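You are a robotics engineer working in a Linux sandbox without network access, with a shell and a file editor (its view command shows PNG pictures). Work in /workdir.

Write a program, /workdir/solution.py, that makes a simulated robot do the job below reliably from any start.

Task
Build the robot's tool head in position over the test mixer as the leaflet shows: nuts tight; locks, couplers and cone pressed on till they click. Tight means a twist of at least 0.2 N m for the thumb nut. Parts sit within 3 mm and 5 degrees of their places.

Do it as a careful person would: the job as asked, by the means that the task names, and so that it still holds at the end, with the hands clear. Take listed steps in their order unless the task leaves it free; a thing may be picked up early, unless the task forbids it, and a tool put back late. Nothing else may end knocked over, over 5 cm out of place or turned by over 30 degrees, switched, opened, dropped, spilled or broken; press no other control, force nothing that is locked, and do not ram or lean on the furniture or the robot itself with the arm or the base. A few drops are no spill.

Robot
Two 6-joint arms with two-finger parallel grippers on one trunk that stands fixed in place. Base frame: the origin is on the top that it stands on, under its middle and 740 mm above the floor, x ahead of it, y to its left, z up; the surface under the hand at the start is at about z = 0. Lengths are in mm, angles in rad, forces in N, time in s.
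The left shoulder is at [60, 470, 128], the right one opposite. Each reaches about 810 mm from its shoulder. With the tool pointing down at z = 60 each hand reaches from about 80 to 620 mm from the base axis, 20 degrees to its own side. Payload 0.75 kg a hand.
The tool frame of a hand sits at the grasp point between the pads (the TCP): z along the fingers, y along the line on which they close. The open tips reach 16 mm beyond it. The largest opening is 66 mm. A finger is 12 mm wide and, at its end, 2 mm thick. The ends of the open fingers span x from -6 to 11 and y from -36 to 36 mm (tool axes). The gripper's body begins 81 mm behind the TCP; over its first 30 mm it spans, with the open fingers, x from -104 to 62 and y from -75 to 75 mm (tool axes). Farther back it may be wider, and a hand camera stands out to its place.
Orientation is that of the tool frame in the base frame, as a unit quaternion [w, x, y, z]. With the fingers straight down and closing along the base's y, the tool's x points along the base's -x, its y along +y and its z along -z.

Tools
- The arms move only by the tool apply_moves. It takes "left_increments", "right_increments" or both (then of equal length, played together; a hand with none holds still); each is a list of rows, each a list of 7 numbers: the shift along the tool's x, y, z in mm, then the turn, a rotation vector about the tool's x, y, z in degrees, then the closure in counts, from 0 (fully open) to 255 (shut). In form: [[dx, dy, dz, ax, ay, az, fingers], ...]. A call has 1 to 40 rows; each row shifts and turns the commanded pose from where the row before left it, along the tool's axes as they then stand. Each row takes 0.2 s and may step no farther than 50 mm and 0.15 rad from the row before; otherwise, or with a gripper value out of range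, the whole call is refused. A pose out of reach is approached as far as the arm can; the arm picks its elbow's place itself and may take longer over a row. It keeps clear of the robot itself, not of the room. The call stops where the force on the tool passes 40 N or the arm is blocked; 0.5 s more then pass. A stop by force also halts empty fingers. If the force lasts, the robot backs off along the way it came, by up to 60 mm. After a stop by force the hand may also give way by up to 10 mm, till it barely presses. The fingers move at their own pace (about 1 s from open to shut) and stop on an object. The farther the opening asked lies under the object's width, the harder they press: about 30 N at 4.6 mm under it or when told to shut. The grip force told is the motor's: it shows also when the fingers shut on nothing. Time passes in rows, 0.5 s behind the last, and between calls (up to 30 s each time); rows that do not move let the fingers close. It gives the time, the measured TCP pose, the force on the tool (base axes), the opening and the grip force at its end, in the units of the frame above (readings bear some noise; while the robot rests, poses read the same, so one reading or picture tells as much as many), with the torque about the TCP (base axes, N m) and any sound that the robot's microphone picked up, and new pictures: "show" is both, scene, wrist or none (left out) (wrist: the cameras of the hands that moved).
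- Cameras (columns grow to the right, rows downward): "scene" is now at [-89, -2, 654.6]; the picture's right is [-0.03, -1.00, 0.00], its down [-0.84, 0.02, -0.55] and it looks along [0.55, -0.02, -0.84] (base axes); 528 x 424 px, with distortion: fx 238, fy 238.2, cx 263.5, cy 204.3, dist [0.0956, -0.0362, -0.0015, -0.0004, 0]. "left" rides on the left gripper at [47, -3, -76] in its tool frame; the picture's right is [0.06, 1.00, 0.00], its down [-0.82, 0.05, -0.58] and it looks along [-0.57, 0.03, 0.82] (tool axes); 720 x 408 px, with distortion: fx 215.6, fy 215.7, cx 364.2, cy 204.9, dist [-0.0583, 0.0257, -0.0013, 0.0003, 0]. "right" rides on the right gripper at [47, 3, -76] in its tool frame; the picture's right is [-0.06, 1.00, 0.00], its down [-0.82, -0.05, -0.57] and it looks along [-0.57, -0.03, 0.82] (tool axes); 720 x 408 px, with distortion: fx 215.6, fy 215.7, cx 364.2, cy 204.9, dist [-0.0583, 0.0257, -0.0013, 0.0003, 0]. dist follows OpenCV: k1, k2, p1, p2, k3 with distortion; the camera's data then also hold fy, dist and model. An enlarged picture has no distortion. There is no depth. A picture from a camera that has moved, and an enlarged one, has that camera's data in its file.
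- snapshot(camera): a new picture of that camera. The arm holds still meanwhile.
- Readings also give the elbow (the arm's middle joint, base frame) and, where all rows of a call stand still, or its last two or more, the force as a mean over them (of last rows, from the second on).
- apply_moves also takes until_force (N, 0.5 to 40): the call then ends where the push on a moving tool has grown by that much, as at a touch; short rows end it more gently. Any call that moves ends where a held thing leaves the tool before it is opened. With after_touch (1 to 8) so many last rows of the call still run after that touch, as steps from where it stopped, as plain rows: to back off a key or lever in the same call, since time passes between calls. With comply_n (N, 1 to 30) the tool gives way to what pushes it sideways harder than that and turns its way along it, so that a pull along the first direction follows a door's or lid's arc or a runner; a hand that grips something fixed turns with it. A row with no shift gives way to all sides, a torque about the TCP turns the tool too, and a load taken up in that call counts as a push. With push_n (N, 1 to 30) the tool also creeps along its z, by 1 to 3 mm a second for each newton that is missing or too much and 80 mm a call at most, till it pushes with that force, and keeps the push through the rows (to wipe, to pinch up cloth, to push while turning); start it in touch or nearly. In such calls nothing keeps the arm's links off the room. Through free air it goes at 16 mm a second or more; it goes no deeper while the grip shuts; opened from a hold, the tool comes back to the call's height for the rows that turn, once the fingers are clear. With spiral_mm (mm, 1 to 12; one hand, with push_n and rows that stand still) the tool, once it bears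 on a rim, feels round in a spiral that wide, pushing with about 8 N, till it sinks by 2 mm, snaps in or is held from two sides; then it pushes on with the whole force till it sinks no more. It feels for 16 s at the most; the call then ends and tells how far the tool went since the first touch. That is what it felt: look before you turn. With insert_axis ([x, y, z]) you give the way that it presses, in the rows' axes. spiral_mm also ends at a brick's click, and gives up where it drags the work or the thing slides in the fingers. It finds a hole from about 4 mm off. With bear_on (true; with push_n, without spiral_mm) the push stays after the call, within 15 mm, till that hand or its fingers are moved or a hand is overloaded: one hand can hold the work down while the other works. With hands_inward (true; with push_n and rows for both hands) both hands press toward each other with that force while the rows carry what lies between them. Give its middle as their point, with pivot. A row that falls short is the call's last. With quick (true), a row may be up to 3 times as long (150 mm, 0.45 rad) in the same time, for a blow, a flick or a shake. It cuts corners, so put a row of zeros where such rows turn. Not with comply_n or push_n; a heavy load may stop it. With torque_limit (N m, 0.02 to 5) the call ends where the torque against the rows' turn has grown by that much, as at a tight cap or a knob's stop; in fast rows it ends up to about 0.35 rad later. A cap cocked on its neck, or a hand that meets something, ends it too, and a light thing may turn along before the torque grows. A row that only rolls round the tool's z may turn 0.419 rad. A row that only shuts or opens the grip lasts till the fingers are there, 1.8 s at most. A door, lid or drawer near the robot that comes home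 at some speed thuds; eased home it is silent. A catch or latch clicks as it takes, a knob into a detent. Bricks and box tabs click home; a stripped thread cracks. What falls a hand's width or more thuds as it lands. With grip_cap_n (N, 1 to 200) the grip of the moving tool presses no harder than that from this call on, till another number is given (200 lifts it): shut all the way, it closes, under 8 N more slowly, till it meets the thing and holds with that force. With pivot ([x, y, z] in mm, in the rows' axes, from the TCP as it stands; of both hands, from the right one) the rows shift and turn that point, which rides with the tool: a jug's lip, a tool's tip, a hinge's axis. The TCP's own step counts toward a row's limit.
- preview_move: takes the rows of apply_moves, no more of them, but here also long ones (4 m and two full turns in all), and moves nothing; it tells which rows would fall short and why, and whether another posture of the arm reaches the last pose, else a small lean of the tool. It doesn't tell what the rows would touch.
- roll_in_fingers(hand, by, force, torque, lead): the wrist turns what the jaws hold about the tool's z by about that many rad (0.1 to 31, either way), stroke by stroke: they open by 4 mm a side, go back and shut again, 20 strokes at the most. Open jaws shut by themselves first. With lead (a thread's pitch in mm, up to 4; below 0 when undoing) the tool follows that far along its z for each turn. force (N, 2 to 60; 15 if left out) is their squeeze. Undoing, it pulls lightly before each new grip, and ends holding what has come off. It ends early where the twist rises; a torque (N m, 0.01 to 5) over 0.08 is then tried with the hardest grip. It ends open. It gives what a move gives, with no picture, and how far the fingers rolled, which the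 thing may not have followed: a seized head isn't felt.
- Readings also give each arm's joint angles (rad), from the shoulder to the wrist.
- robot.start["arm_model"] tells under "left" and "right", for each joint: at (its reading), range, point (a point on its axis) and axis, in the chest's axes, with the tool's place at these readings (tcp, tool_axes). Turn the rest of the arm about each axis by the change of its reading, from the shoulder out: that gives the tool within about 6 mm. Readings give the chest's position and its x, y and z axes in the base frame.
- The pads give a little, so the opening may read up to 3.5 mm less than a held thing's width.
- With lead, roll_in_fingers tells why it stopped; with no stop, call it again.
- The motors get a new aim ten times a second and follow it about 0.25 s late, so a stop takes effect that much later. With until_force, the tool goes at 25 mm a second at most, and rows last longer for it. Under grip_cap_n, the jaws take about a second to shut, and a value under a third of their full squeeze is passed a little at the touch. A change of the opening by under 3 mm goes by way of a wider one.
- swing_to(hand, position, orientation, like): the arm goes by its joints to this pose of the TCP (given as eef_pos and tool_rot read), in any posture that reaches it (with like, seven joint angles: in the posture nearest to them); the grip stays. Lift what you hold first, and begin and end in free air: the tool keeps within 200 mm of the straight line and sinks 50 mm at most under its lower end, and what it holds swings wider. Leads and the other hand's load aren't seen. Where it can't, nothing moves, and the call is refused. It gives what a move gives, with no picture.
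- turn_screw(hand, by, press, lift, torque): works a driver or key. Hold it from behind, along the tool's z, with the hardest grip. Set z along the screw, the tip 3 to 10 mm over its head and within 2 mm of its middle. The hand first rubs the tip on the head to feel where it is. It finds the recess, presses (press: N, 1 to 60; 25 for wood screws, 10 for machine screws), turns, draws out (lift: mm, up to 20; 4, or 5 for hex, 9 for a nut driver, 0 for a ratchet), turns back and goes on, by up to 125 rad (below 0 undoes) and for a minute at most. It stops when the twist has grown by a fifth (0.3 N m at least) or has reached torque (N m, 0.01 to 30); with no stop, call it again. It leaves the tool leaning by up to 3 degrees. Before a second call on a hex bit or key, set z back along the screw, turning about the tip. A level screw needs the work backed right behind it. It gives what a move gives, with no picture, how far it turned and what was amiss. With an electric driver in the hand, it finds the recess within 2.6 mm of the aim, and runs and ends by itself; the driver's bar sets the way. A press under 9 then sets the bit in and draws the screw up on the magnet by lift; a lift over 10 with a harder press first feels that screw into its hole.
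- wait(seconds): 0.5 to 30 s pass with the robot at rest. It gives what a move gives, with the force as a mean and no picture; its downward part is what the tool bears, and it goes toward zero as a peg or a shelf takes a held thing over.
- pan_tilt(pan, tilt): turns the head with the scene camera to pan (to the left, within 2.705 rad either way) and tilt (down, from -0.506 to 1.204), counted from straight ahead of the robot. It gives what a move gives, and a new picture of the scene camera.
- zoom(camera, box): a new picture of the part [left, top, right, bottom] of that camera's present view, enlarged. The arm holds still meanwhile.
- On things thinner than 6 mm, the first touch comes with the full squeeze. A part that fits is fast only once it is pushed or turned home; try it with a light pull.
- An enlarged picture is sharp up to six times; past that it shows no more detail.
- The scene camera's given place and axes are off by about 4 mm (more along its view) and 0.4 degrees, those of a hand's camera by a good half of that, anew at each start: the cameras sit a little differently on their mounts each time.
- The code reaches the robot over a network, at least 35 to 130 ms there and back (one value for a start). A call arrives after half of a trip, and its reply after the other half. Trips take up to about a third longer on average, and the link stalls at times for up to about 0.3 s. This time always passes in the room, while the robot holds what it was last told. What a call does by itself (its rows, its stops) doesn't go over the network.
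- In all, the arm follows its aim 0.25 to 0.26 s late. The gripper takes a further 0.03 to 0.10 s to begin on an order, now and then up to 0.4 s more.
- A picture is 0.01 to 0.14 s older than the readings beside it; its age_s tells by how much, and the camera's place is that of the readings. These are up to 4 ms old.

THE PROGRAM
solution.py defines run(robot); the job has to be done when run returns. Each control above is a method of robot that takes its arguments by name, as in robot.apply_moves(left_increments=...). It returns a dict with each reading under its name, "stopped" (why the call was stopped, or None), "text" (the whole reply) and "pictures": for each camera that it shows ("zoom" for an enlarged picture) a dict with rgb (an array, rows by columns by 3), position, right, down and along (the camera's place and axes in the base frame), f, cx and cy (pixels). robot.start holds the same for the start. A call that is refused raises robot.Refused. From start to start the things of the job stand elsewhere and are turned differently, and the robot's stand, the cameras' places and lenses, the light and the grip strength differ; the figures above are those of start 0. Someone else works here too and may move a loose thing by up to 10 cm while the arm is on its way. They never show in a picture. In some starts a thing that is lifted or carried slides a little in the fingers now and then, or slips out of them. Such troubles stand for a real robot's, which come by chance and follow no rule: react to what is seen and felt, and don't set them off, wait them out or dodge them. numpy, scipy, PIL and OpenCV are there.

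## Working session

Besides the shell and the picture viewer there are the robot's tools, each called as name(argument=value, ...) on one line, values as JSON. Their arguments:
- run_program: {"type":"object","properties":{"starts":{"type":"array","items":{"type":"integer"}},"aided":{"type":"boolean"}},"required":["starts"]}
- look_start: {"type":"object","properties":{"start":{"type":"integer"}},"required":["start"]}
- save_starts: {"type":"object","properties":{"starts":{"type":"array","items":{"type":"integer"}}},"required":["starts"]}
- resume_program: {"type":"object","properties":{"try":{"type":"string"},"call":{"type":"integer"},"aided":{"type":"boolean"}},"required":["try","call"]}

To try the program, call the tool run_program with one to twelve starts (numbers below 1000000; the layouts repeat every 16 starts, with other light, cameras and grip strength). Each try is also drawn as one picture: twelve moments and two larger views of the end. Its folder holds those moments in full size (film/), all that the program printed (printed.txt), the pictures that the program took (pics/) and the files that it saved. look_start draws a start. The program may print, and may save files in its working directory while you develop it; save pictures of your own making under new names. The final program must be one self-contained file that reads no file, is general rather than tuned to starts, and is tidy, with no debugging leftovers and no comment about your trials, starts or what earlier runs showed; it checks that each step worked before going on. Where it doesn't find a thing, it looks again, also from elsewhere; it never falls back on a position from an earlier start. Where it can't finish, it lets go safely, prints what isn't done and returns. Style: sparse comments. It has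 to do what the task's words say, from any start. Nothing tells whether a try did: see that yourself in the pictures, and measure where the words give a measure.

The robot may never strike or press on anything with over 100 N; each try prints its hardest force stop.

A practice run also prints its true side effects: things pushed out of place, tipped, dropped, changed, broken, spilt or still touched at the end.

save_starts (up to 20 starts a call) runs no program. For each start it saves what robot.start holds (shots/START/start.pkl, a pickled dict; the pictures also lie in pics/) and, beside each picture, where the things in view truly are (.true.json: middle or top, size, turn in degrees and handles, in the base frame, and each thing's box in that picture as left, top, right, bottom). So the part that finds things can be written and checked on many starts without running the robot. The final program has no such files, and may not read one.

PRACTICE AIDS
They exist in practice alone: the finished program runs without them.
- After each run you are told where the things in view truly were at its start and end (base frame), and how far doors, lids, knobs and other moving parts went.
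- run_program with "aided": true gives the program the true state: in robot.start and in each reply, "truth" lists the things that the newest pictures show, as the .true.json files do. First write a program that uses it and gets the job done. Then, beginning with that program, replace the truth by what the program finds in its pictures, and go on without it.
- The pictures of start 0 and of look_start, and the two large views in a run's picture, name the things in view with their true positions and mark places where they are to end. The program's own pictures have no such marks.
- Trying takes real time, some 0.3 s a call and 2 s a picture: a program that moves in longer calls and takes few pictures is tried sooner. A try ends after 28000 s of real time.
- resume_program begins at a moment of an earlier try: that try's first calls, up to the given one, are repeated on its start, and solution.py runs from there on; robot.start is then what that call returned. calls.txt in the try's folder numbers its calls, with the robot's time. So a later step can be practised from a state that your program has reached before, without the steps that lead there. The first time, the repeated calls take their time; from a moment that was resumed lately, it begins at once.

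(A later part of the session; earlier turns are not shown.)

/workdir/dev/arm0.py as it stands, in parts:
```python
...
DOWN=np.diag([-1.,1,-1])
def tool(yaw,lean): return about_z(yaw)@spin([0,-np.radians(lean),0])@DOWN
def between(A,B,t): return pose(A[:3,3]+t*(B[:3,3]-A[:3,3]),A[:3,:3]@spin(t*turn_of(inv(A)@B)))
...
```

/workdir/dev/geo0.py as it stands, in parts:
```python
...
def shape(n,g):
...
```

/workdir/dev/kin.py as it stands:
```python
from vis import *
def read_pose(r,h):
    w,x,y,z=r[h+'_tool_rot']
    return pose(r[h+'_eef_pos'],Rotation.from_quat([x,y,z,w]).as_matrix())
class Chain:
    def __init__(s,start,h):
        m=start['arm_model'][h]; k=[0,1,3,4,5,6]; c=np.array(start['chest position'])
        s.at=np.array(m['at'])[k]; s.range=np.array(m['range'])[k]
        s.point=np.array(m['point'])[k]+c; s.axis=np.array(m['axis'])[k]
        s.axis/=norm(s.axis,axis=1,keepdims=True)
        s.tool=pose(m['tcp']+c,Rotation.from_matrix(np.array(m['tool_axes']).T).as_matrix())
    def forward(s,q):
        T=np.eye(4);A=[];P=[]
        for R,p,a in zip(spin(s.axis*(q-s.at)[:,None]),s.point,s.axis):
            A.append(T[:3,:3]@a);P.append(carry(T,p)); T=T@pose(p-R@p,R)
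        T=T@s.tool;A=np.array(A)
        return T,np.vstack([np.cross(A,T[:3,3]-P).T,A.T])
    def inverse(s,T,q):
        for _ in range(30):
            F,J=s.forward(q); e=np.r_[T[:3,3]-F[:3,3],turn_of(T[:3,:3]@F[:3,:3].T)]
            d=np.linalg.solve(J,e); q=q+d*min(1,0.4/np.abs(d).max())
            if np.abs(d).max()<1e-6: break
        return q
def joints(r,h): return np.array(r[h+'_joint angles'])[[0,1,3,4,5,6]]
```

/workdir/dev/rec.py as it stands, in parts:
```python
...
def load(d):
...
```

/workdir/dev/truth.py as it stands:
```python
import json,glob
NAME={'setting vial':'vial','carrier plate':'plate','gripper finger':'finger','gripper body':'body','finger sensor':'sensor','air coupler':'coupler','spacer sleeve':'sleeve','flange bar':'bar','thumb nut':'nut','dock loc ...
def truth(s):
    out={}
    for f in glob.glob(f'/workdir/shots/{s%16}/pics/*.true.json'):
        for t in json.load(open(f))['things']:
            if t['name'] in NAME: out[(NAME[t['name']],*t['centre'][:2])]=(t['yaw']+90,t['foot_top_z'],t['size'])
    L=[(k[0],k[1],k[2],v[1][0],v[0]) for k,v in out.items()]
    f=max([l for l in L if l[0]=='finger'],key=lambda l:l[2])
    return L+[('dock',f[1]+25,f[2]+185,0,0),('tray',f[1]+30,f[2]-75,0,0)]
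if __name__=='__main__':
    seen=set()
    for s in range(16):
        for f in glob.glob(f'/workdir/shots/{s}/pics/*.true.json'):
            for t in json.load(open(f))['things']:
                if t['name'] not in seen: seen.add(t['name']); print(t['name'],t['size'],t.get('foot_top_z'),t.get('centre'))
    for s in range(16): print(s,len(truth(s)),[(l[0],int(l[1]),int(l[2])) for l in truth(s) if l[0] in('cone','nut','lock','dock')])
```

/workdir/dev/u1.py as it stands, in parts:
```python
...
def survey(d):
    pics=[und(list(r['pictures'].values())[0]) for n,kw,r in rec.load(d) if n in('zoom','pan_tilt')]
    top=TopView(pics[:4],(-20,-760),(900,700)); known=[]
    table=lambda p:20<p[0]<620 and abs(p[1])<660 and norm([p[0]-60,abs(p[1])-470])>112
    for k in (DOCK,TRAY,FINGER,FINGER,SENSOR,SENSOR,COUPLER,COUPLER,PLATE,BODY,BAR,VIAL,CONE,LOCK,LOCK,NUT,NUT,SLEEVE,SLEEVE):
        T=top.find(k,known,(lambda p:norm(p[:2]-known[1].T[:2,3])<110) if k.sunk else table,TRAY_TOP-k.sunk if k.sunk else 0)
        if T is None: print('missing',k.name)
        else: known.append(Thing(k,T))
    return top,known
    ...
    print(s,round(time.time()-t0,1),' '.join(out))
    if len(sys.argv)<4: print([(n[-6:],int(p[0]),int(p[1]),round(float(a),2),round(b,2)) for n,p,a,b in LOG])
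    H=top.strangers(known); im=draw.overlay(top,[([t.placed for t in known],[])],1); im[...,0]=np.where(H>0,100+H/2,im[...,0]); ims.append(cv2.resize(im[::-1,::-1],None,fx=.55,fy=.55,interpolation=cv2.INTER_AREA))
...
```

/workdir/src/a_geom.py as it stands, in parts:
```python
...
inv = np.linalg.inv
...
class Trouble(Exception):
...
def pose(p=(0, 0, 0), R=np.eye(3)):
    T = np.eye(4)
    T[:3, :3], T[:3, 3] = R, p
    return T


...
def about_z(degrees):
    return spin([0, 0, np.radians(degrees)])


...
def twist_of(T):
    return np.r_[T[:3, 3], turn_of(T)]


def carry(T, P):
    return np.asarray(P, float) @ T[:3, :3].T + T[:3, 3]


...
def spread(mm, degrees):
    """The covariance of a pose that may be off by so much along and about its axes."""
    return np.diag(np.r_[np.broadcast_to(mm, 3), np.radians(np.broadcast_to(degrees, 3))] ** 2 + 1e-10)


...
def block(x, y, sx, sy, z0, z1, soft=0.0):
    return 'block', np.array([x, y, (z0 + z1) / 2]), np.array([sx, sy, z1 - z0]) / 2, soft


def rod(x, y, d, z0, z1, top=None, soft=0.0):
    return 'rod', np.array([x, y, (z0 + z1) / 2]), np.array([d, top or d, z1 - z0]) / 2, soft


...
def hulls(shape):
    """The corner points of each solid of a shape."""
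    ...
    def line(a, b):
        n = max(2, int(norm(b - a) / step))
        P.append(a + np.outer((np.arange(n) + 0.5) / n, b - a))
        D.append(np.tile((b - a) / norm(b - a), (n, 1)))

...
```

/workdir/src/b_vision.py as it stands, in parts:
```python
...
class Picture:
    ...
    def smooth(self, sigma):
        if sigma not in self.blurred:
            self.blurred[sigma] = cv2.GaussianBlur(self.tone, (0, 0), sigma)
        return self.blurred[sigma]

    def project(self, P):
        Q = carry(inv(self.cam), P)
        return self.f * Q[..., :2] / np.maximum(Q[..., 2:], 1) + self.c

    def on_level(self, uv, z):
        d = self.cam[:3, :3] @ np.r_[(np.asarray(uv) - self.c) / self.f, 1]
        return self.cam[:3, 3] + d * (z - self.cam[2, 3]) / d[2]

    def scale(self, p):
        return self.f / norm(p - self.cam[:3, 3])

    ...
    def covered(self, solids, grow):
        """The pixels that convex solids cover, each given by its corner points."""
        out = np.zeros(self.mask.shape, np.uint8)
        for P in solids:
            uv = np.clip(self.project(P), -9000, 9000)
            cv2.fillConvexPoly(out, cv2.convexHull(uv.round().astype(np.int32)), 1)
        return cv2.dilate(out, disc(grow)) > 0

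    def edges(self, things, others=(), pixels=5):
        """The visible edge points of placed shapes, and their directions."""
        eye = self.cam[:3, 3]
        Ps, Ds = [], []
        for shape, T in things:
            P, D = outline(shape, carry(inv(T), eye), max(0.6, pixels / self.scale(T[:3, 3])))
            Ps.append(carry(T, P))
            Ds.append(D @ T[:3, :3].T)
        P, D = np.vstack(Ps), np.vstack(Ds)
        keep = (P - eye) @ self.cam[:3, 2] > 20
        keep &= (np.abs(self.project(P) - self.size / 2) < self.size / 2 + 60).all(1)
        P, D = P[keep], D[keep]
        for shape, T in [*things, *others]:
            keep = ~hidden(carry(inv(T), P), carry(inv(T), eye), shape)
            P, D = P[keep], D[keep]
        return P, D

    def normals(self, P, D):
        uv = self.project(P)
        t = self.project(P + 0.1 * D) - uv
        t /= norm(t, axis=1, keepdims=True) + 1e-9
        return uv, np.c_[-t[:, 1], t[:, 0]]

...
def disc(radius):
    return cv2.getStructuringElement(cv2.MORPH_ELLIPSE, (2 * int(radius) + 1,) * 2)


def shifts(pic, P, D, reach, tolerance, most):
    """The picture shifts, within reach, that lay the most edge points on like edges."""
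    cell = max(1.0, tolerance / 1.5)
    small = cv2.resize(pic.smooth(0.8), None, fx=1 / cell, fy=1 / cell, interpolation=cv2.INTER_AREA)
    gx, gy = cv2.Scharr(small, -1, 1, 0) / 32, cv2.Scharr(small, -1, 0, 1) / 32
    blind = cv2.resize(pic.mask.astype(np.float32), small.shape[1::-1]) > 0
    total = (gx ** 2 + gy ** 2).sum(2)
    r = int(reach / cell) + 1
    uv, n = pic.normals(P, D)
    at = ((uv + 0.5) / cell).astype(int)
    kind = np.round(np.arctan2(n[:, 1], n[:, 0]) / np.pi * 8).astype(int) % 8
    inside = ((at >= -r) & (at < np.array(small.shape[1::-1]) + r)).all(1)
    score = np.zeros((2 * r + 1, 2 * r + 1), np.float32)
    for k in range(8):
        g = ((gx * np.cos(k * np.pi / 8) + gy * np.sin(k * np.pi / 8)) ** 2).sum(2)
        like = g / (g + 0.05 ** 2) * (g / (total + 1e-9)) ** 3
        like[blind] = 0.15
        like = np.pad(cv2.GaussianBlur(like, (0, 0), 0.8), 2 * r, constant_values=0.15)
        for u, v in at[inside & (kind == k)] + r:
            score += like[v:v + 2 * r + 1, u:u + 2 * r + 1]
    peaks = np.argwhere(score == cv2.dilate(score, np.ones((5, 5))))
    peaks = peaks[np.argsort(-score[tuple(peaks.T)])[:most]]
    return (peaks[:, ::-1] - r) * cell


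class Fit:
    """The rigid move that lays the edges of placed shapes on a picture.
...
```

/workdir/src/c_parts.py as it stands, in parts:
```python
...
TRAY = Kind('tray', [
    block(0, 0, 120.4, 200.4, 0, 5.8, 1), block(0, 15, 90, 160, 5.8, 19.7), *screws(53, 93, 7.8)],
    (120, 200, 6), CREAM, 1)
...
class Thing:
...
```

View /workdir/dev/m.png

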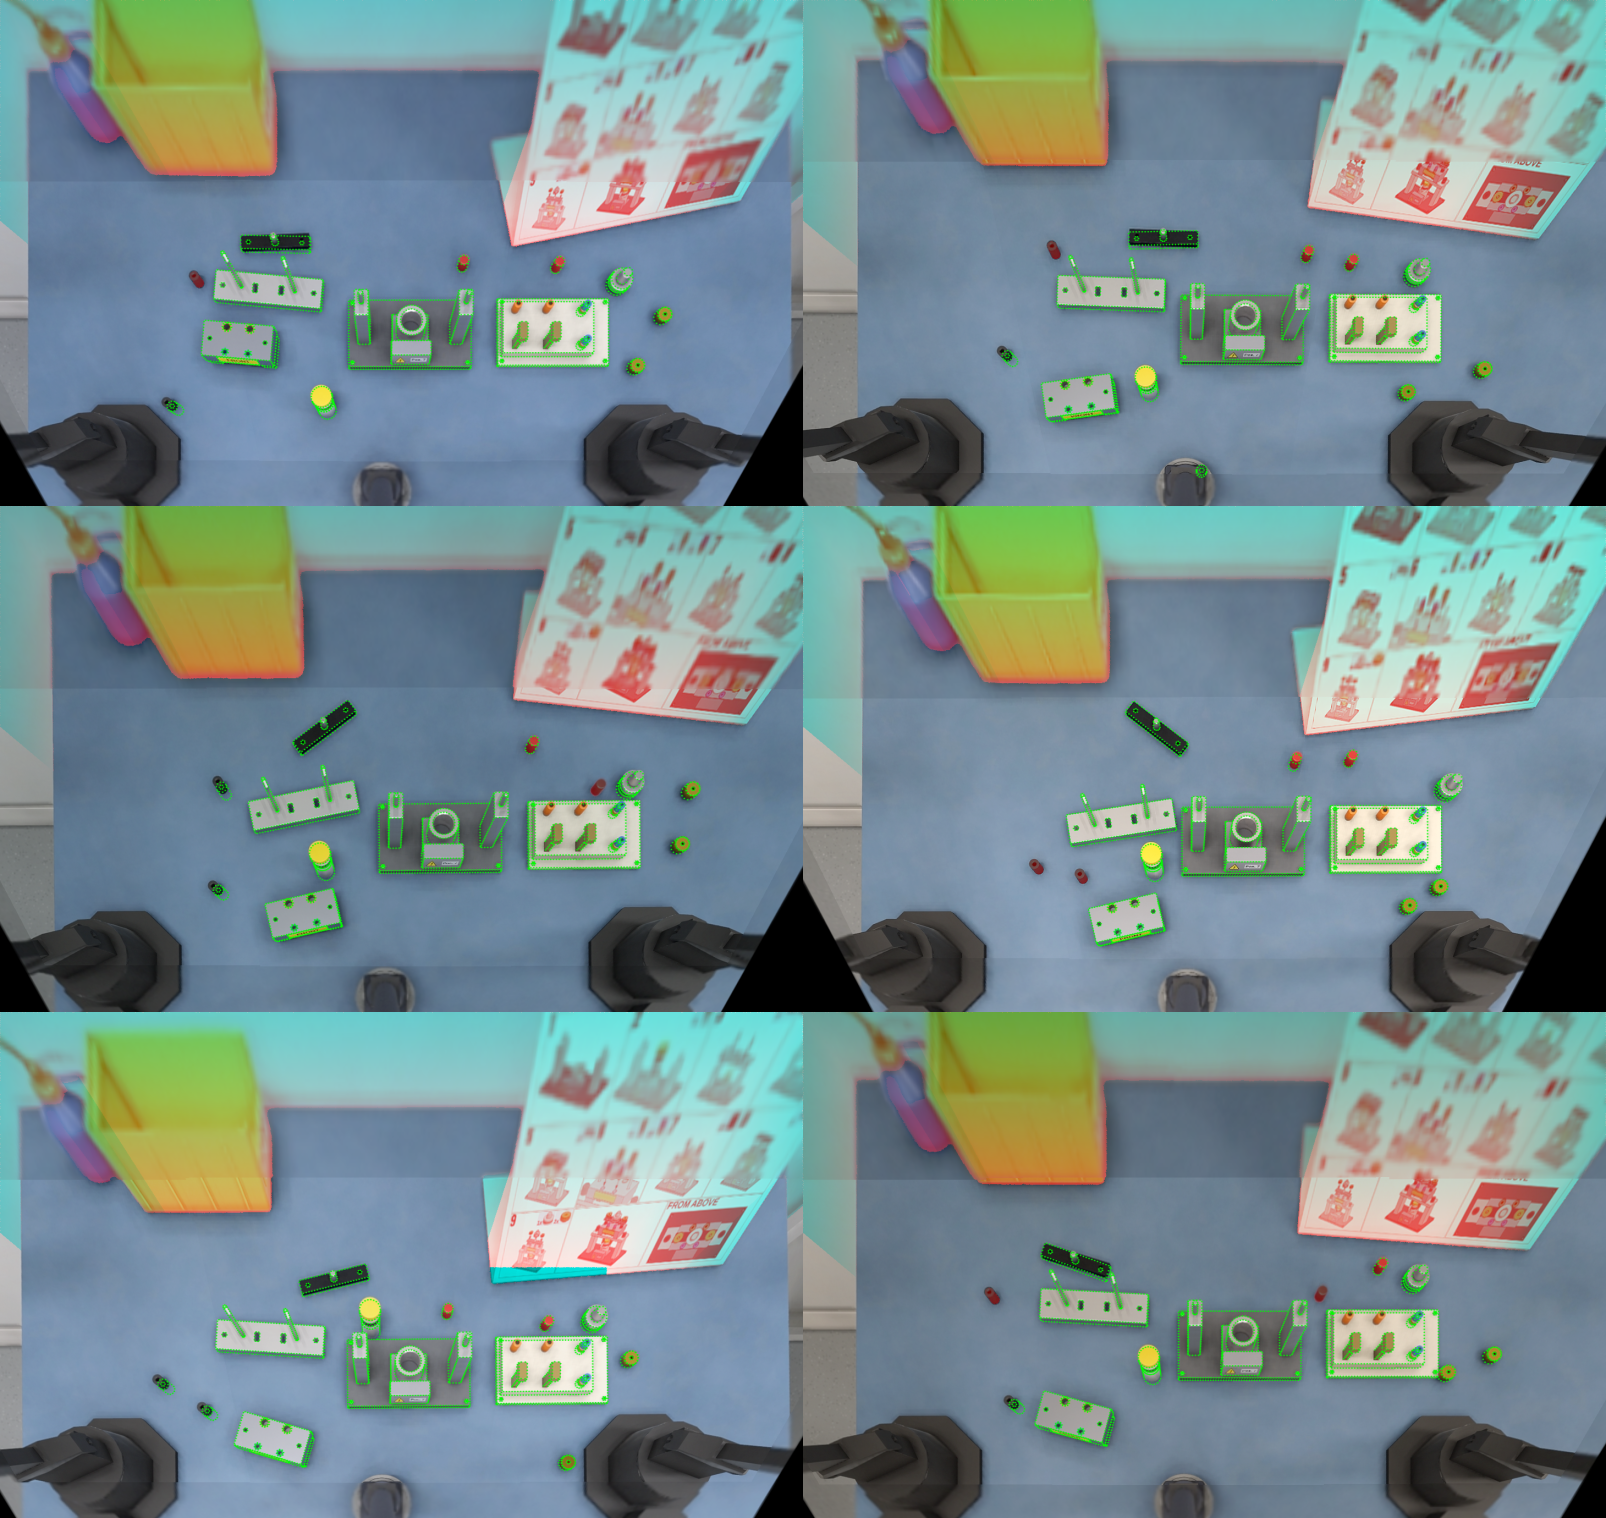

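```bash
cd /workdir; python3 - <<'E'
import re
s=open('src/b_vision.py').read()
old=s[s.index("    cell = max(1.0, tolerance / 1.5)"):s.index("    score = np.zeros((2 * r + 1")]
new='''    cell = max(1.0, tolerance / 1.5)
    r = int(reach / cell) + 1
    uv, n = pic.normals(P, D)
    low = np.clip(uv.min(0) - reach - 10, 0, pic.size - 20).astype(int)
    high = np.clip(uv.max(0) + reach + 10, low + 20, pic.size).astype(int)
    part = np.s_[low[1]:high[1], low[0]:high[0]]
    small = cv2.resize(pic.smooth(0.8)[part], None, fx=1 / cell, fy=1 / cell, interpolation=cv2.INTER_AREA)
    blind = cv2.resize(pic.mask[part].astype(np.float32), small.shape[1::-1]) > 0
    gx, gy = cv2.Scharr(small, -1, 1, 0) / 32, cv2.Scharr(small, -1, 0, 1) / 32
    total = (gx ** 2 + gy ** 2).sum(2)
    at = np.floor((uv - low + 0.5) / cell).astype(int)
    kind = np.round(np.arctan2(n[:, 1], n[:, 0]) / np.pi * 8).astype(int) % 8
    inside = ((at >= -r) & (at < np.array(small.shape[1::-1]) + r)).all(1)
'''
s=s.replace(old,new)
s=s.replace('''    def scale(self, p):''','''    def mat(self):
        """The tone of the blue mat in this picture."""
        tones = self.tone[::4, ::4][~self.mask[::4, ::4]]
        blueness = tones[:, 2] - tones[:, 0]
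        return np.median(tones[blueness > np.percentile(blueness, 88) - 0.1], 0)

    def scale(self, p):''')
open('src/b_vision.py','w').write(s)
E
cat > src/d_survey.py <<'E'
from c_parts import *  #dev


# ---------------------------------------------------------------- finding things

MAT = np.log(np.float32([113, 140, 170]))


class TopView(Picture):
    """Pictures from one place, redrawn as if the camera looked straight down: a pixel is 1 mm of the table."""

    def __init__(self, pictures, low, high):
        eye = pictures[0].cam[:3, 3]
        self.low = np.array(low, int)
        x, y = np.mgrid[self.low[0]:int(high[0]), self.low[1]:int(high[1])]
        table = np.dstack([x, y, 0 * x])
        tone, seen = np.zeros((*x.shape, 3), np.float32), np.zeros(x.shape, bool)
        for pic in pictures:
            at = pic.project(table).astype(np.float32)
            valid = cv2.remap(np.pad(~pic.mask[2:-2, 2:-2], 2).astype(np.uint8), at, None, cv2.INTER_NEAREST) > 0
            tone[valid] = cv2.remap(pic.tone - pic.mat(), at, None, cv2.INTER_LINEAR)[valid]
            seen |= valid
        super().__init__(dict(rgb=np.uint8(np.clip(np.exp(tone + MAT) - 25, 0, 255)), position=eye, f=eye[2],
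                              cx=eye[1] - self.low[1], cy=eye[0] - self.low[0],
                              right=(0, 1, 0), down=(1, 0, 0), along=(0, 0, -1)))
        self.mask = cv2.dilate((~seen).astype(np.uint8), disc(2)) > 0
        colour = cv2.transform(tone, np.array([[1 / 3, 1 / 3, 1 / 3], [1, 0, -1], [0.5, -1, 0.5]]))
        self.colour = cv2.resize(colour, None, fx=0.5, fy=0.5, interpolation=cv2.INTER_AREA)
        light, warmth, purple = cv2.split(cv2.blur(colour, (3, 3)))
        self.bare = (light > -0.75) & (light < 0.3) & (np.abs(warmth) < 0.2) & (np.abs(purple) < 0.15)

    def painted(self, paint):
        """How like the paint each pixel is, at half size."""
        off = (((self.colour - np.float32(paint[0])) / np.float32(paint[1])) ** 2).sum(2)
        return np.exp(-off ** 2 / 12)

    def likely(self, kind, foot, like, within):
        """The poses in which the kind's face covers the most of its paint and has the least of it around."""
        sx, sy, z = kind.face
        grow = self.f / (self.f - foot - z) / 2
        n = int((kind.radius + 12) * grow)
        v, u = np.mgrid[-n:n + 1, -n:n + 1] / grow
        best, best_yaw = np.full(like.shape, -1, np.float32), np.zeros(like.shape)
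        for yaw in np.radians(np.arange(-90, 90, 6) if kind.ways else [0]):
            a, b = v * np.cos(yaw) + u * np.sin(yaw), u * np.cos(yaw) - v * np.sin(yaw)
            beyond = np.maximum(abs(a) - sx / 2, abs(b) - sy / 2) if kind.ways else np.hypot(a, b) - sx / 2
            inner, outer = beyond < 0, (beyond > 2) & (beyond < 9)
            score = cv2.filter2D(like, -1, np.float32(inner / inner.sum() - outer / outer.sum()))
            best_yaw[score > best] = np.degrees(yaw)
            best = np.maximum(best, score)
        peaks = np.argwhere((best == cv2.dilate(best, np.ones((13, 13)))) & (best > 0.15))
        found = [(self.on_level(2 * at[::-1] + 0.5, foot + z), best_yaw[tuple(at)], best[tuple(at)]) for at in peaks]
        found = sorted((f for f in found if within(f[0])), key=lambda f: -f[2])[:4]
        return [pose((*p[:2], foot), about_z(yaw)) for p, yaw, score in found if score > 0.65 * found[0][2]]

    def find(self, kind, known, within, foot=0.0):
        """The pose of an upright part of this kind that is none of the known things, or None."""
        explained = self.covered([P for t in known for P in t.solids], 2) | self.mask
        taken = self.covered([P for t in known if t.kind is not TRAY for P in t.solids], 0) | self.mask
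        like = self.painted(kind.paint)
        free = cv2.resize(np.float32(~taken), like.shape[::-1])
        sx, sy, z = kind.face
        face = next(hulls([block(0, 0, sx, sy, z, z) if kind.ways else rod(0, 0, sx, z, z)]))
        best, least = None, 0.0
        for T in self.likely(kind, foot, like * free, within):
            for turn in (0, 180) if kind.ways == 1 else (0,):
                guess = T @ pose(R=about_z(turn))
                fit = Fit(self, [(kind.shape, guess)], [t.placed for t in known], guess,
                          spread((15, 15, 0), (0, 0, 6 if kind.ways else 0)), search=20, reach=4 if kind.ways else 2)
                thing = Thing(kind, fit.move @ guess)
                on_face = cv2.resize(np.float32(self.covered([carry(thing.T, face)], 0)), like.shape[::-1]) * free
                paint = (like * on_face).sum() / (on_face.sum() + 1)
                around = self.covered(thing.solids, 10) & ~self.covered(thing.solids, 4)
                alone = (self.bare | explained)[around].mean() if around.any() else 0
                LOG.append((kind.name, thing.T[:2, 3], paint, fit.score, alone))  #dev
                merit = fit.score ** 2 * paint ** 0.5 * alone
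                if fit.score > 0.5 and paint > 0.3 and alone > 0.55 and merit > least:
                    best, least = thing.T, merit
        return best

    def strangers(self, known):
        """How high unknown things ahead may be over each pixel's place, by how far their images stretch."""
        other = ~self.bare & ~self.mask & ~self.covered([P for t in known for P in t.solids], 6)
        other = cv2.morphologyEx(other.astype(np.uint8), cv2.MORPH_OPEN, disc(3))
        other = cv2.morphologyEx(other, cv2.MORPH_CLOSE, disc(5))
        radii = np.arange(200, 1300)
        angles = np.radians(np.arange(-50, 50, 0.1))[:, None]
        at = np.dstack([self.c[0] + radii * np.sin(angles), self.c[1] + radii * np.cos(angles)])
        rays = cv2.remap(other, at.astype(np.float32), None, cv2.INTER_NEAREST) > 0
        end = np.minimum.accumulate(np.where(rays, radii[-1], radii)[:, ::-1], 1)[:, ::-1]
        tall = np.float32(rays * (self.f * (1 - radii / end) + 5))
        v, u = np.mgrid[:self.size[1], :self.size[0]] - self.c[::-1, None, None]
        at = np.dstack([np.hypot(u, v) - radii[0], (np.degrees(np.arctan2(u, v)) + 50) / 0.1])
        return cv2.remap(tall, at.astype(np.float32), None, cv2.INTER_NEAREST)
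LOG = []  #dev
E
sed -i "s/print(\[(n\[-6:\],int(p\[0\]),int(p\[1\]),round(float(a),2),round(b,2)) for n,p,a,b in LOG\])/print(*[f'{n[-6:]}({p[0]:.0f},{p[1]:.0f}) {a:.2f} {b:.2f} {c:.2f};' for n,p,a,b,c in LOG])/; s/and norm(\[p\[0\]-60,abs(p\[1\])-470\])>112/and norm([p[0]-60,abs(p[1])-470])>112 and norm(p[:2])>60/" dev/u1.py
python3 dev/u1.py runs/011_start5; python3 dev/u1.py runs/011_start{0,1,2,3,4,6,7}
```

```text
missing dock lock
5 19.1 doc[ 3.1 -4. ]0 tra[ 3.1 -3.5]0 fin[ 2.9 -3.3]1 fin[ 3.1 -3.3]1 sen[ 2.7 -3.3] sen[ 2.8 -3.3] cou[ 3.3 -3.6] cou[ 3.2 -3.4] pla[ 1.4 -5.4]-0 bod[ 2.8 -5.1]-0 bar[ 0.3 -5.7]-0 via[ 2.4 -4.3] loc[ 1.8 -3.2] nut[ 3.3 -3.7] nut[ 2.4 -3. ] sle[ 1.8 -5.5] sle[ 1.4 -6.4]
dock(293,-154) 0.79 0.82 0.94; dock(293,-154) 0.79 0.71 0.94; tray(298,-414) 0.74 0.78 1.00; tray(298,-413) 0.74 0.65 1.00; tray(603,-326) 0.77 0.42 0.51; tray(603,-327) 0.77 0.42 0.51; tray(298,-437) 0.67 0.52 0.78; tray(298,-444) 0.64 0.49 0.78; finger(268,-393) 0.88 0.88 1.00; finger(268,-338) 0.88 0.91 1.00; finger(268,-393) 0.88 0.88 1.00; sensor(328,-393) 0.57 0.92 1.00; sensor(328,-338) 0.60 0.92 1.00; sensor(328,-393) 0.57 0.92 1.00; oupler(268,-459) 0.61 0.93 1.00; oupler(328,-458) 0.59 0.90 1.00; oupler(328,-458) 0.59 0.90 1.00;  plate(342,90) 0.90 0.90 1.00; r body(212,146) 0.84 0.82 1.00; r body(212,146) 0.83 0.75 1.00; ge bar(505,104) 0.90 0.83 1.00; g vial(380,-57) 0.85 0.87 1.00; r cone(403,-516) 0.73 0.76 1.00; k lock(383,-294) 0.81 0.89 1.00; k lock(532,-620) 0.37 0.66 0.00; k lock(556,-529) 0.29 0.54 0.00; mb nut(247,-546) 0.80 0.88 1.00; mb nut(400,-585) 0.76 0.87 1.00; mb nut(400,-585) 0.76 0.87 1.00; sleeve(451,198) 0.66 0.89 1.00; sleeve(366,297) 0.62 0.89 1.00; sleeve(366,297) 0.62 0.89 1.00;
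0 17.3 doc[-2.2  4.7]0 tra[-2.3  6.3]0 fin[-2.7  6.6]-1 fin[-2.7  6.3]-1 sen[-2.7  6. ] sen[-2.7  6.4] cou[-2.2  6.5] cou[-2.2  6.5] pla[-3.3  2.6]-0 bod[-2.9  2.9]0 bar[-4.6  2.7]0 via[-1.7  3.8] loc[-4.   5.5] loc[-4.5  7.2] nut[-3.7  8.3] nut[-2.7  7.7] sle[-1.2  2.2] sle[-2.9  2.7]
1 17.5 doc[6.3 2.6]-0 tra[5.3 3.1]-0 fin[5.2 3.4]-3 fin[5.  3.5]1 sen[5.5 2.8] sen[5.3 2.9] cou[5.1 2.9] cou[5.  3.4] pla[6.9 2.3]-0 bod[7.2 2.7]-0 bar[7.2 2.4]-0 via[6.8 3. ] loc[5.4 2.4] loc[4.8 2.3] nut[4.5 4.2] nut[4.4 3.9] sle[8.5 1.8] sle[7.9 2.6]
2 18.6 doc[2.2 0.4]0 tra[ 4.5 -0.2]0 fin[ 4.  -0.6]1 fin[ 3.7 -0.4]2 sen[ 4.4 -0.1] sen[4.  0.1] cou[ 4.7 -0.9] cou[ 5.1 -0.5] pla[0.3 2.1]0 bod[-0.7  0.3]1 bar[1.  2.4]0 via[0.6 0.8] loc[4.6 0.7] loc[4.4 1.7] nut[ 5.3 -1. ] nut[5.2 0.3] sle[-0.4  2.8] sle[-1.6  1. ]
3 16.9 doc[-3.8  0.5]0 tra[-3.5  2. ]0 fin[-3.7  2.1]1 fin[-3.7  2.5]1 sen[-4.2  2.1] sen[-4.2  2.5] cou[-3.4  2.6] cou[-3.9  2.8] pla[-4.7 -0.9]-0 bod[-2.6 -0.9]0 bar[-6.5 -0.5]0 via[-4.1 -0.7] loc[-5.4  3. ] loc[-6.3  2.2] nut[-3.3  2.4] nut[-3.2  2.5] sle[-3.6 -2.2] sle[-3.6 -1.5]
4 17.1 doc[-0.8  7.1]0 tra[1.  8.2]0 fin[0.9 7.7]-2 fin[0.6 7.4]-0 sen[0.8 8.3] sen[0.5 8.1] cou[1.7 7.9] cou[1.6 8.5] pla[-2.5  8. ]0 bod[-3.1  5.7]1 bar[-2.7  9.4]0 via[-1.2  7.4] loc[-1.1  8.4] loc[0.3 9.3] nut[ 1.  10.1] nut[1.5 6.9] sle[-4.2  8.8] sle[-3.7  7.4]
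6 18.3 doc[-0.5  6.7]-0 tra[-0.9  7.9]0 fin[-1.  8.]1 fin[-1.1  7.7]-0 sen[-1.   7.6] sen[-1.   7.8] cou[-0.5  7.9] cou[-0.4  8. ] pla[-1.1  6. ]-0 bod[-0.5  5.9]-0 bar[-2.3  5.3]-0 via[0.1 5.7] loc[-1.4  7.6] loc[-2.2  8.7] nut[-1.2  9.3] nut[-1.3  9. ] sle[0.2 4.7] sle[-0.8  5.2]
7 18.6 doc[-0.8  1.6]0 tra[-0.3  1.4]0 fin[-0.6  1.4]1 fin[-0.6  1.4]0 sen[-0.2  1.5] sen[-0.2  1.3] cou[-0.  1.] cou[0.2 1. ] pla[-1.1  1.9]0 bod[-1.7  1.8]-0 bar[-1.4  2.5]-0 via[-0.4  2.5] loc[-0.6  2.1] loc[-0.   1.9] nut[-0.5  1.3] nut[-0.5  1.6] sle[-1.6  1.9] sle[-0.6  2.9]
```

```bash
cd /workdir; python3 - <<'E'
s=open('src/b_vision.py').read()
old=s[s.index("        out = np.zeros(self.mask.shape, np.uint8)\n"):s.index("    def edges(")]
new='''        out = np.zeros(self.mask.shape, np.uint8)
        for P in solids:
            hull = cv2.convexHull(np.clip(self.project(P), -9000, 9000).round().astype(np.int32))
            cv2.fillConvexPoly(out, hull, 1)
            if grow:
                cv2.polylines(out, [hull], True, 1, 2 * int(grow))
        return out > 0

'''
s=s.replace(old,new)
open('src/b_vision.py','w').write(s)
E
python3 -m cProfile -s tottime dev/u1.py runs/011_start5 | cut -c1-140 | sed -n 4,22p
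cat > solution.py <<'E'
import numpy as np, sys
sys.path.insert(0,'/workdir/dev')
from arm0 import *
def run(robot):
    robot.swing_to(hand='left',position=[270,560,290],orientation=[0,0,1,0])
    f=open('prev.txt','w')
    for name,p in (('nut4',(76,-334)),('nut13',(179,-478)),('sl0',(162,-383)),('n15',(132,-341))):
        for yaw in (0,45,90,135,180,-90):
          for lean in (0,-20,20):
            if lean and yaw not in (0,90): continue
            r=robot.swing_to(hand='right',position=[280,-330,200],orientation=[0,0,1,0]) if name=='nut4' and yaw==0 and lean==0 else None
            cur=pose([280,-330,200],DOWN); rows=[]
            A=pose([280,-330,200],tool(yaw/2,0)); B=pose([*p,160],tool(yaw,lean)); C=pose([*p,18],tool(yaw,lean))
            for T in [A]+[between(A,B,t) for t in (.25,.5,.75,1)]+[between(B,C,t) for t in (.25,.5,.75,1)]:
                e=twist_of(inv(cur)@T); rows.append([*e[:3],*np.degrees(e[3:]),0]); cur=T
            try: t=robot.preview_move(right_increments=rows)['text']
            except robot.Refused as e: t='REF '+str(e)
            print(name,yaw,lean,t.replace('\n',' ')[:330],file=f)
E
```

```text
         1265883 function calls (1250245 primitive calls) in 20.512 seconds

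   Ordered by: internal time

   ncalls  tottime  percall  cumtime  percall filename:lineno(function)
      222   13.666    0.062   13.666    0.062 {filter2D}
     3117    0.463    0.000    1.091    0.000 b_vision.py:22(project)
     8430    0.407    0.000    0.610    0.000 a_geom.py:59(carry)
      894    0.404    0.000    0.656    0.001 b_vision.py:78(nearest_edge)
       19    0.356    0.019   14.134    0.744 d_survey.py:37(likely)
    12720    0.344    0.000    0.344    0.000 {method 'reduce' of 'numpy.ufunc' objects}
        3    0.293    0.098    0.293    0.098 _shape_base_impl.py:676(dstack)
     2692    0.242    0.000    0.242    0.000 {remap}
    33341    0.210    0.000    0.210    0.000 {built-in method numpy.asarray}
        1    0.210    0.210    1.707    1.707 d_survey.py:12(__init__)
        1    0.206    0.206    0.447    0.447 d_survey.py:81(strangers)
      146    0.185    0.001    1.598    0.011 b_vision.py:172(refine)
       19    0.144    0.008    0.284    0.015 d_survey.py:32(painted)
       21    0.132    0.006    0.133    0.006 numeric.py:1779(indices)
```

run_program(starts=[4])

```text
start 4: the program ran to its end; ended at 7 s after 42 calls; force stops 0; side effects: none; picture: runs/012_start4/film.png
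truly, at the start (base frame, mm): setting vial middle [321.0, 17.0, 31.0], turned -113.0 degrees; carrier plate middle [304.0, 197.0, 43.0], turned -94.0 degrees; gripper finger middle [215.0, -235.0, 35.0], turned -90.0 degrees; gripper finger middle [215.0, -290.0, 35.0], turned -90.0 degrees; gripper body middle [117.0, 188.0, 17.0], turned -107.0 degrees; finger sensor middle [275.0, -235.0, 23.0], turned -90.0 degrees; spacer sleeve middle [177.0, 315.0, 10.0], turned -100.0 degrees; finger sensor middle [275.0, -290.0, 23.0], turned -90.0 degrees; spacer sleeve middle [226.0, 392.0, 10.0], turned -93.0 degrees; flange bar middle [411.0, 82.0, 10.0], turned -76.0 degrees; air coupler middle [215.0, -355.0, 26.0], turned -90.0 degrees; thumb nut middle [76.0, -334.0, 7.0], turned -58.0 degrees; dock lock middle [350.0, -121.0, 9.0], turned -110.0 degrees; air coupler middle [275.0, -355.0, 26.0], turned -90.0 degrees; thumb nut middle [262.0, -449.0, 7.0], turned -129.0 degrees; dock lock middle [327.0, -300.0, 9.0], turned -69.0 degrees
truly, at the end (base frame, mm): setting vial middle [321.0, 17.0, 31.0], turned -113.0 degrees; carrier plate middle [304.0, 197.0, 43.0], turned -94.0 degrees; gripper finger middle [215.0, -235.0, 35.0], turned -90.0 degrees; gripper finger middle [215.0, -290.0, 35.0], turned -90.0 degrees; gripper body middle [117.0, 188.0, 17.0], turned -107.0 degrees; finger sensor middle [275.0, -235.0, 23.0], turned -90.0 degrees; spacer sleeve middle [177.0, 315.0, 10.0], turned -100.0 degrees; finger sensor middle [275.0, -290.0, 23.0], turned -90.0 degrees; spacer sleeve middle [226.0, 392.0, 10.0], turned -93.0 degrees; flange bar middle [411.0, 82.0, 10.0], turned -76.0 degrees; air coupler middle [215.0, -355.0, 26.0], turned -90.0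 degrees; thumb nut middle [76.0, -334.0, 7.0], turned -58.0 degrees; dock lock middle [350.0, -121.0, 9.0], turned -110.0 degrees; air coupler middle [275.0, -355.0, 26.0], turned -90.0 degrees; thumb nut middle [262.0, -449.0, 7.0], turned -129.0 degrees; dock lock middle [327.0, -300.0, 9.0], turned -69.0 degrees
```

```bash
cd /workdir; cut -c1-260 runs/012_start4/prev.txt
```

```text
nut4 0 0 right hand would fall short: row 7, 8, 9 (row 7: the arm would meet the robot's body; short by 19.0 mm and 0.0 rad; no clear posture reaches the last pose from here)
nut4 0 -20 right hand would fall short: row 7, 8, 9 (row 7: the arm would meet the robot's body; short by 19.0 mm and 0.0 rad; no clear posture reaches the last pose from here)
nut4 0 20 right hand would fall short: row 7, 8, 9 (row 7: the arm would meet the robot's body; short by 21.0 mm and 0.0 rad; no clear posture reaches the last pose from here)
nut4 45 0 right hand would fall short: row 8, 9 (row 8: the arm would meet the robot's body; short by 27.0 mm and 0.0 rad; no clear posture reaches the last pose from here; it does with the tool turned by [-0.524, 0.0, 0.0] rad about the base axes)
nut4 90 0 right hand would fall short: row 9 (row 9: the arm would meet the robot's body; short by 19.0 mm and 0.0 rad; no clear posture reaches the last pose from here; it does with the tool turned by [-0.192, -0.192, 0.0] rad about the base axes)
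nut4 90 -20 every row is in reach
nut4 90 20 right hand would fall short: row 8, 9 (row 8: the arm would meet the robot's body; short by 9.0 mm and 0.0 rad; no clear posture reaches the last pose from here; it does with the tool turned by [-0.524, 0.0, 0.0] rad about the base axes)
nut4 135 0 right hand would fall short: row 7, 8, 9 (row 7: the arm would meet the robot's body; short by 16.0 mm and 0.0 rad; no clear posture reaches the last pose from here)
nut4 180 0 right hand would fall short: row 7, 8, 9 (row 7: the arm would meet the robot's body; short by 16.0 mm and 0.0 rad; no clear posture reaches the last pose from here)
nut4 -90 0 right hand would fall short: row 9 (row 9: the arm would meet the robot's body; short by 22.0 mm and 0.0 rad; no clear posture reaches the last pose from here; it does with the tool turned by [-0.192, -0.192, 0.0] rad about the base axes)
nut13 0 0 right hand would fall short: row 7, 8, 9 (row 7: the arm would meet the robot's body; short by 16.0 mm and 0.0 rad; no clear posture reaches the last pose from here; it does with the tool turned by [-0.367, 0.367, 0.0] rad about the base axes)
nut13 0 -20 right hand would fall short: row 7, 8, 9 (row 7: the arm would meet the robot's body; short by 15.0 mm and 0.0 rad; another posture of the arm reaches the last pose)
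nut13 0 20 right hand would fall short: row 7, 8, 9 (row 7: the arm would meet the robot's body; short by 9.0 mm and 0.0 rad; no clear posture reaches the last pose from here)
nut13 45 0 right hand would fall short: row 7, 8, 9 (row 7: the arm would meet the robot's body; short by 17.0 mm and 0.0 rad; no clear posture reaches the last pose from here)
nut13 90 0 right hand would fall short: row 7, 8, 9 (row 7: the arm would meet the robot's body; short by 13.0 mm and 0.0 rad; no clear posture reaches the last pose from here)
nut13 90 -20 right hand would fall short: row 7, 8, 9 (row 7: the arm would meet the robot's body; short by 13.0 mm and 0.0 rad; no clear posture reaches the last pose from here)
nut13 90 20 right hand would fall short: row 7, 8, 9 (row 7: the arm would meet the robot's body; short by 14.0 mm and 0.0 rad; no clear posture reaches the last pose from here)
nut13 135 0 right hand would fall short: row 7, 8, 9 (row 7: the arm would meet the robot's body; short by 13.0 mm and 0.0 rad; no clear posture reaches the last pose from here)
nut13 180 0 right hand would fall short: row 5, 6, 7, 8, 9 (row 5: joint 6 at its end (1 is at the shoulder); short by 9.0 mm and 0.07 rad; no clear posture reaches the last pose from here; it does with the tool turned by [-0.367, 0.367, 0.0] rad about the bas
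nut13 -90 0 right hand would fall short: row 7, 8, 9 (row 7: the arm would meet the robot's body; short by 13.0 mm and 0.0 rad; no clear posture reaches the last pose from here)
sl0 0 0 right hand would fall short: row 7, 8, 9 (row 7: the arm would meet the robot's body; short by 15.0 mm and 0.0 rad; no clear posture reaches the last pose from here)
sl0 0 -20 right hand would fall short: row 7, 8, 9 (row 7: the arm would meet the robot's body; short by 15.0 mm and 0.0 rad; no clear posture reaches the last pose from here)
sl0 0 20 right hand would fall short: row 7, 8, 9 (row 7: the arm would meet the robot's body; short by 16.0 mm and 0.0 rad; no clear posture reaches the last pose from here)
sl0 45 0 right hand would fall short: row 9 (row 9: the arm would meet the robot's body; short by 19.0 mm and 0.0 rad; no clear posture reaches the last pose from here; it does with the tool turned by [-0.262, 0.0, 0.0] rad about the base axes)
sl0 90 0 right hand would fall short: row 7, 8, 9 (row 7: the arm would meet the robot's body; short by 10.0 mm and 0.0 rad; no clear posture reaches the last pose from here)
sl0 90 -20 right hand would fall short: row 7, 8, 9 (row 7: the arm would meet the robot's body; short by 10.0 mm and 0.0 rad; no clear posture reaches the last pose from here)
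sl0 90 20 right hand would fall short: row 7, 8, 9 (row 7: the arm would meet the robot's body; short by 13.0 mm and 0.0 rad; no clear posture reaches the last pose from here)
sl0 135 0 right hand would fall short: row 7, 8, 9 (row 7: the arm would meet the robot's body; short by 12.0 mm and 0.0 rad; no clear posture reaches the last pose from here)
sl0 180 0 right hand would fall short: row 7, 8, 9 (row 7: the arm would meet the robot's body; short by 10.0 mm and 0.0 rad; no clear posture reaches the last pose from here)
sl0 -90 0 right hand would fall short: row 7, 8, 9 (row 7: the arm would meet the robot's body; short by 10.0 mm and 0.0 rad; no clear posture reaches the last pose from here)
n15 0 0 right hand would fall short: row 7, 8, 9 (row 7: the arm would meet the robot's body; short by 13.0 mm and 0.0 rad; no clear posture reaches the last pose from here)
n15 0 -20 right hand would fall short: row 7, 8, 9 (row 7: the arm would meet the robot's body; short by 10.0 mm and 0.0 rad; no clear posture reaches the last pose from here; it does with the tool turned by [-0.489, 0.0, 0.175] rad about the base axes)
n15 0 20 right hand would fall short: row 7, 8, 9 (row 7: the arm would meet the robot's body; short by 10.0 mm and 0.0 rad; no clear posture reaches the last pose from here)
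n15 45 0 right hand would fall short: row 9 (row 9: the arm would meet the robot's body; short by 24.0 mm and 0.0 rad; no clear posture reaches the last pose from here; it does with the tool turned by [-0.262, 0.0, 0.0] rad about the base axes)
n15 90 0 right hand would fall short: row 9 (row 9: the arm would meet the robot's body; short by 10.0 mm and 0.0 rad; no clear posture reaches the last pose from here; it does with the tool turned by [-0.192, -0.192, 0.0] rad about the base axes)
n15 90 -20 every row is in reach
n15 90 20 right hand would fall short: row 8, 9 (row 8: the arm would meet the robot's body; short by 6.0 mm and 0.0 rad; no clear posture reaches the last pose from here; it does with the tool turned by [-0.524, 0.0, 0.0] rad about the base axes)
n15 135 0 right hand would fall short: row 8, 9 (row 8: the arm would meet the robot's body; short by 36.0 mm and 0.0 rad; no clear posture reaches the last pose from here)
n15 180 0 right hand would fall short: row 8, 9 (row 8: the arm would meet the robot's body; short by 37.0 mm and 0.0 rad; no clear posture reaches the last pose from here)
n15 -90 0 every row is in reach
```

```bash
cd /workdir; cat > solution.py <<'E'
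import numpy as np, sys, re, pickle
sys.path.insert(0,'/workdir/dev')
from arm0 import *
def run(robot):
    robot.swing_to(hand='left',position=[270,560,290],orientation=[0,0,1,0])
    robot.swing_to(hand='right',position=[300,-330,200],orientation=[0,0,1,0])
    robot.apply_moves(right_increments=[[0]*6+[100]]*4)
    rng=np.random.default_rng(0); out=[]
    for i in range(700):
        r=rng.uniform(112,210); az=rng.uniform(-15,100); rel=rng.uniform(-165,165); lean=rng.uniform(-35,45)
        p=np.array([60,-470])+r*np.array([np.cos(np.radians(az)),np.sin(np.radians(az))]); far=np.array([60,-470])+280*np.array([np.cos(np.radians(az)),np.sin(np.radians(az))])
        cur=pose([300,-330,200],DOWN); rows=[]; yaw=az+rel
        P=[pose([*far,200],tool(az,0)),pose([*far,200],tool(az+rel/2,0)),pose([*far,200],tool(yaw,lean))]+[pose([*p,z],tool(yaw,lean)) for z in np.arange(198,17,-10)]
        for T in P:
            e=twist_of(inv(cur)@T); rows.append([*e[:3],*np.degrees(e[3:]),100]); cur=T
        try: t=robot.preview_move(right_increments=rows)['text']
        except robot.Refused as e: t='REF '+str(e)
        out.append((r,az,rel,lean,P,t))
    pickle.dump(out,open('prev.pkl','wb'))
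E
```

```text
(no output)
```

run_program(starts=[4])

```text
start 4: the program ran to its end; ended at 64 s after 703 calls; force stops 0; side effects: none; picture: runs/013_start4/film.png
truly, at the start (base frame, mm): setting vial middle [321.0, 17.0, 31.0], turned -113.0 degrees; carrier plate middle [304.0, 197.0, 43.0], turned -94.0 degrees; gripper finger middle [215.0, -235.0, 35.0], turned -90.0 degrees; gripper finger middle [215.0, -290.0, 35.0], turned -90.0 degrees; gripper body middle [117.0, 188.0, 17.0], turned -107.0 degrees; finger sensor middle [275.0, -235.0, 23.0], turned -90.0 degrees; spacer sleeve middle [177.0, 315.0, 10.0], turned -100.0 degrees; finger sensor middle [275.0, -290.0, 23.0], turned -90.0 degrees; spacer sleeve middle [226.0, 392.0, 10.0], turned -93.0 degrees; flange bar middle [411.0, 82.0, 10.0], turned -76.0 degrees; air coupler middle [215.0, -355.0, 26.0], turned -90.0 degrees; thumb nut middle [76.0, -334.0, 7.0], turned -58.0 degrees; dock lock middle [350.0, -121.0, 9.0], turned -110.0 degrees; air coupler middle [275.0, -355.0, 26.0], turned -90.0 degrees; thumb nut middle [262.0, -449.0, 7.0], turned -129.0 degrees; dock lock middle [327.0, -300.0, 9.0], turned -69.0 degrees
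truly, at the end (base frame, mm): setting vial middle [321.0, 17.0, 31.0], turned -113.0 degrees; carrier plate middle [304.0, 197.0, 43.0], turned -94.0 degrees; gripper finger middle [215.0, -235.0, 35.0], turned -90.0 degrees; gripper finger middle [215.0, -290.0, 35.0], turned -90.0 degrees; gripper body middle [117.0, 188.0, 17.0], turned -107.0 degrees; finger sensor middle [275.0, -235.0, 23.0], turned -90.0 degrees; spacer sleeve middle [177.0, 315.0, 10.0], turned -100.0 degrees; finger sensor middle [275.0, -290.0, 23.0], turned -90.0 degrees; spacer sleeve middle [226.0, 392.0, 10.0], turned -93.0 degrees; flange bar middle [411.0, 82.0, 10.0], turned -76.0 degrees; air coupler middle [215.0, -355.0, 26.0], turned -90.0 degrees; thumb nut middle [76.0, -334.0, 7.0], turned -58.0 degrees; dock lock middle [350.0, -121.0, 9.0], turned -110.0 degrees; air coupler middle [275.0, -355.0, 26.0], turned -90.0 degrees; thumb nut middle [262.0, -449.0, 7.0], turned -129.0 degrees; dock lock middle [327.0, -300.0, 9.0], turned -69.0 degrees
```

```bash
cd /workdir; cat > dev/t10.py <<'E'
import pickle,re,collections,numpy as np
import matplotlib
E
python3 - <<'E'
import pickle,re,collections,numpy as np,cv2
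D=pickle.load(open('/workdir/runs/013_start4/prev.pkl','rb'))
C=collections.Counter(); im=np.full((760,1500,3),255,np.uint8)
for r,az,rel,lean,P,t in D:
    m=re.search(r'\(row (\d+): ([^;]*);',t); C[m.group(2) if m else t[:30]]+=1
    b=min(5,int((r-112)/14)); ox,oy=b%3*500+250,b//3*380+200
    col=(0,160,0) if not m else (0,0,255) if 'body' in m.group(2) else (255,0,0)
    z=P[int(m.group(1))-1][2,3] if m else 0
    cv2.putText(im,'o' if not m else str(int(z/10)),(int(ox+rel*1.4),int(oy-lean*3.8)),0,0.45,col,1 if m else 2)
for b in range(6): cv2.putText(im,f'r {112+14*b}',(b%3*500+5,b//3*380+15),0,0.5,(0,0,0)); cv2.line(im,(b%3*500,b//3*380+200),(b%3*500+480,b//3*380+200),(200,200,200)); cv2.line(im,(b%3*500+250,b//3*380),(b%3*500+250,b//3*380+350),(200,200,200))
cv2.imwrite('/workdir/dev/m.png',im); print(C)
E
```

```text
Counter({"the arm would meet the robot's body": 380, 'every row is in reach': 317, "the arm can't take that pose from this posture": 3})
```

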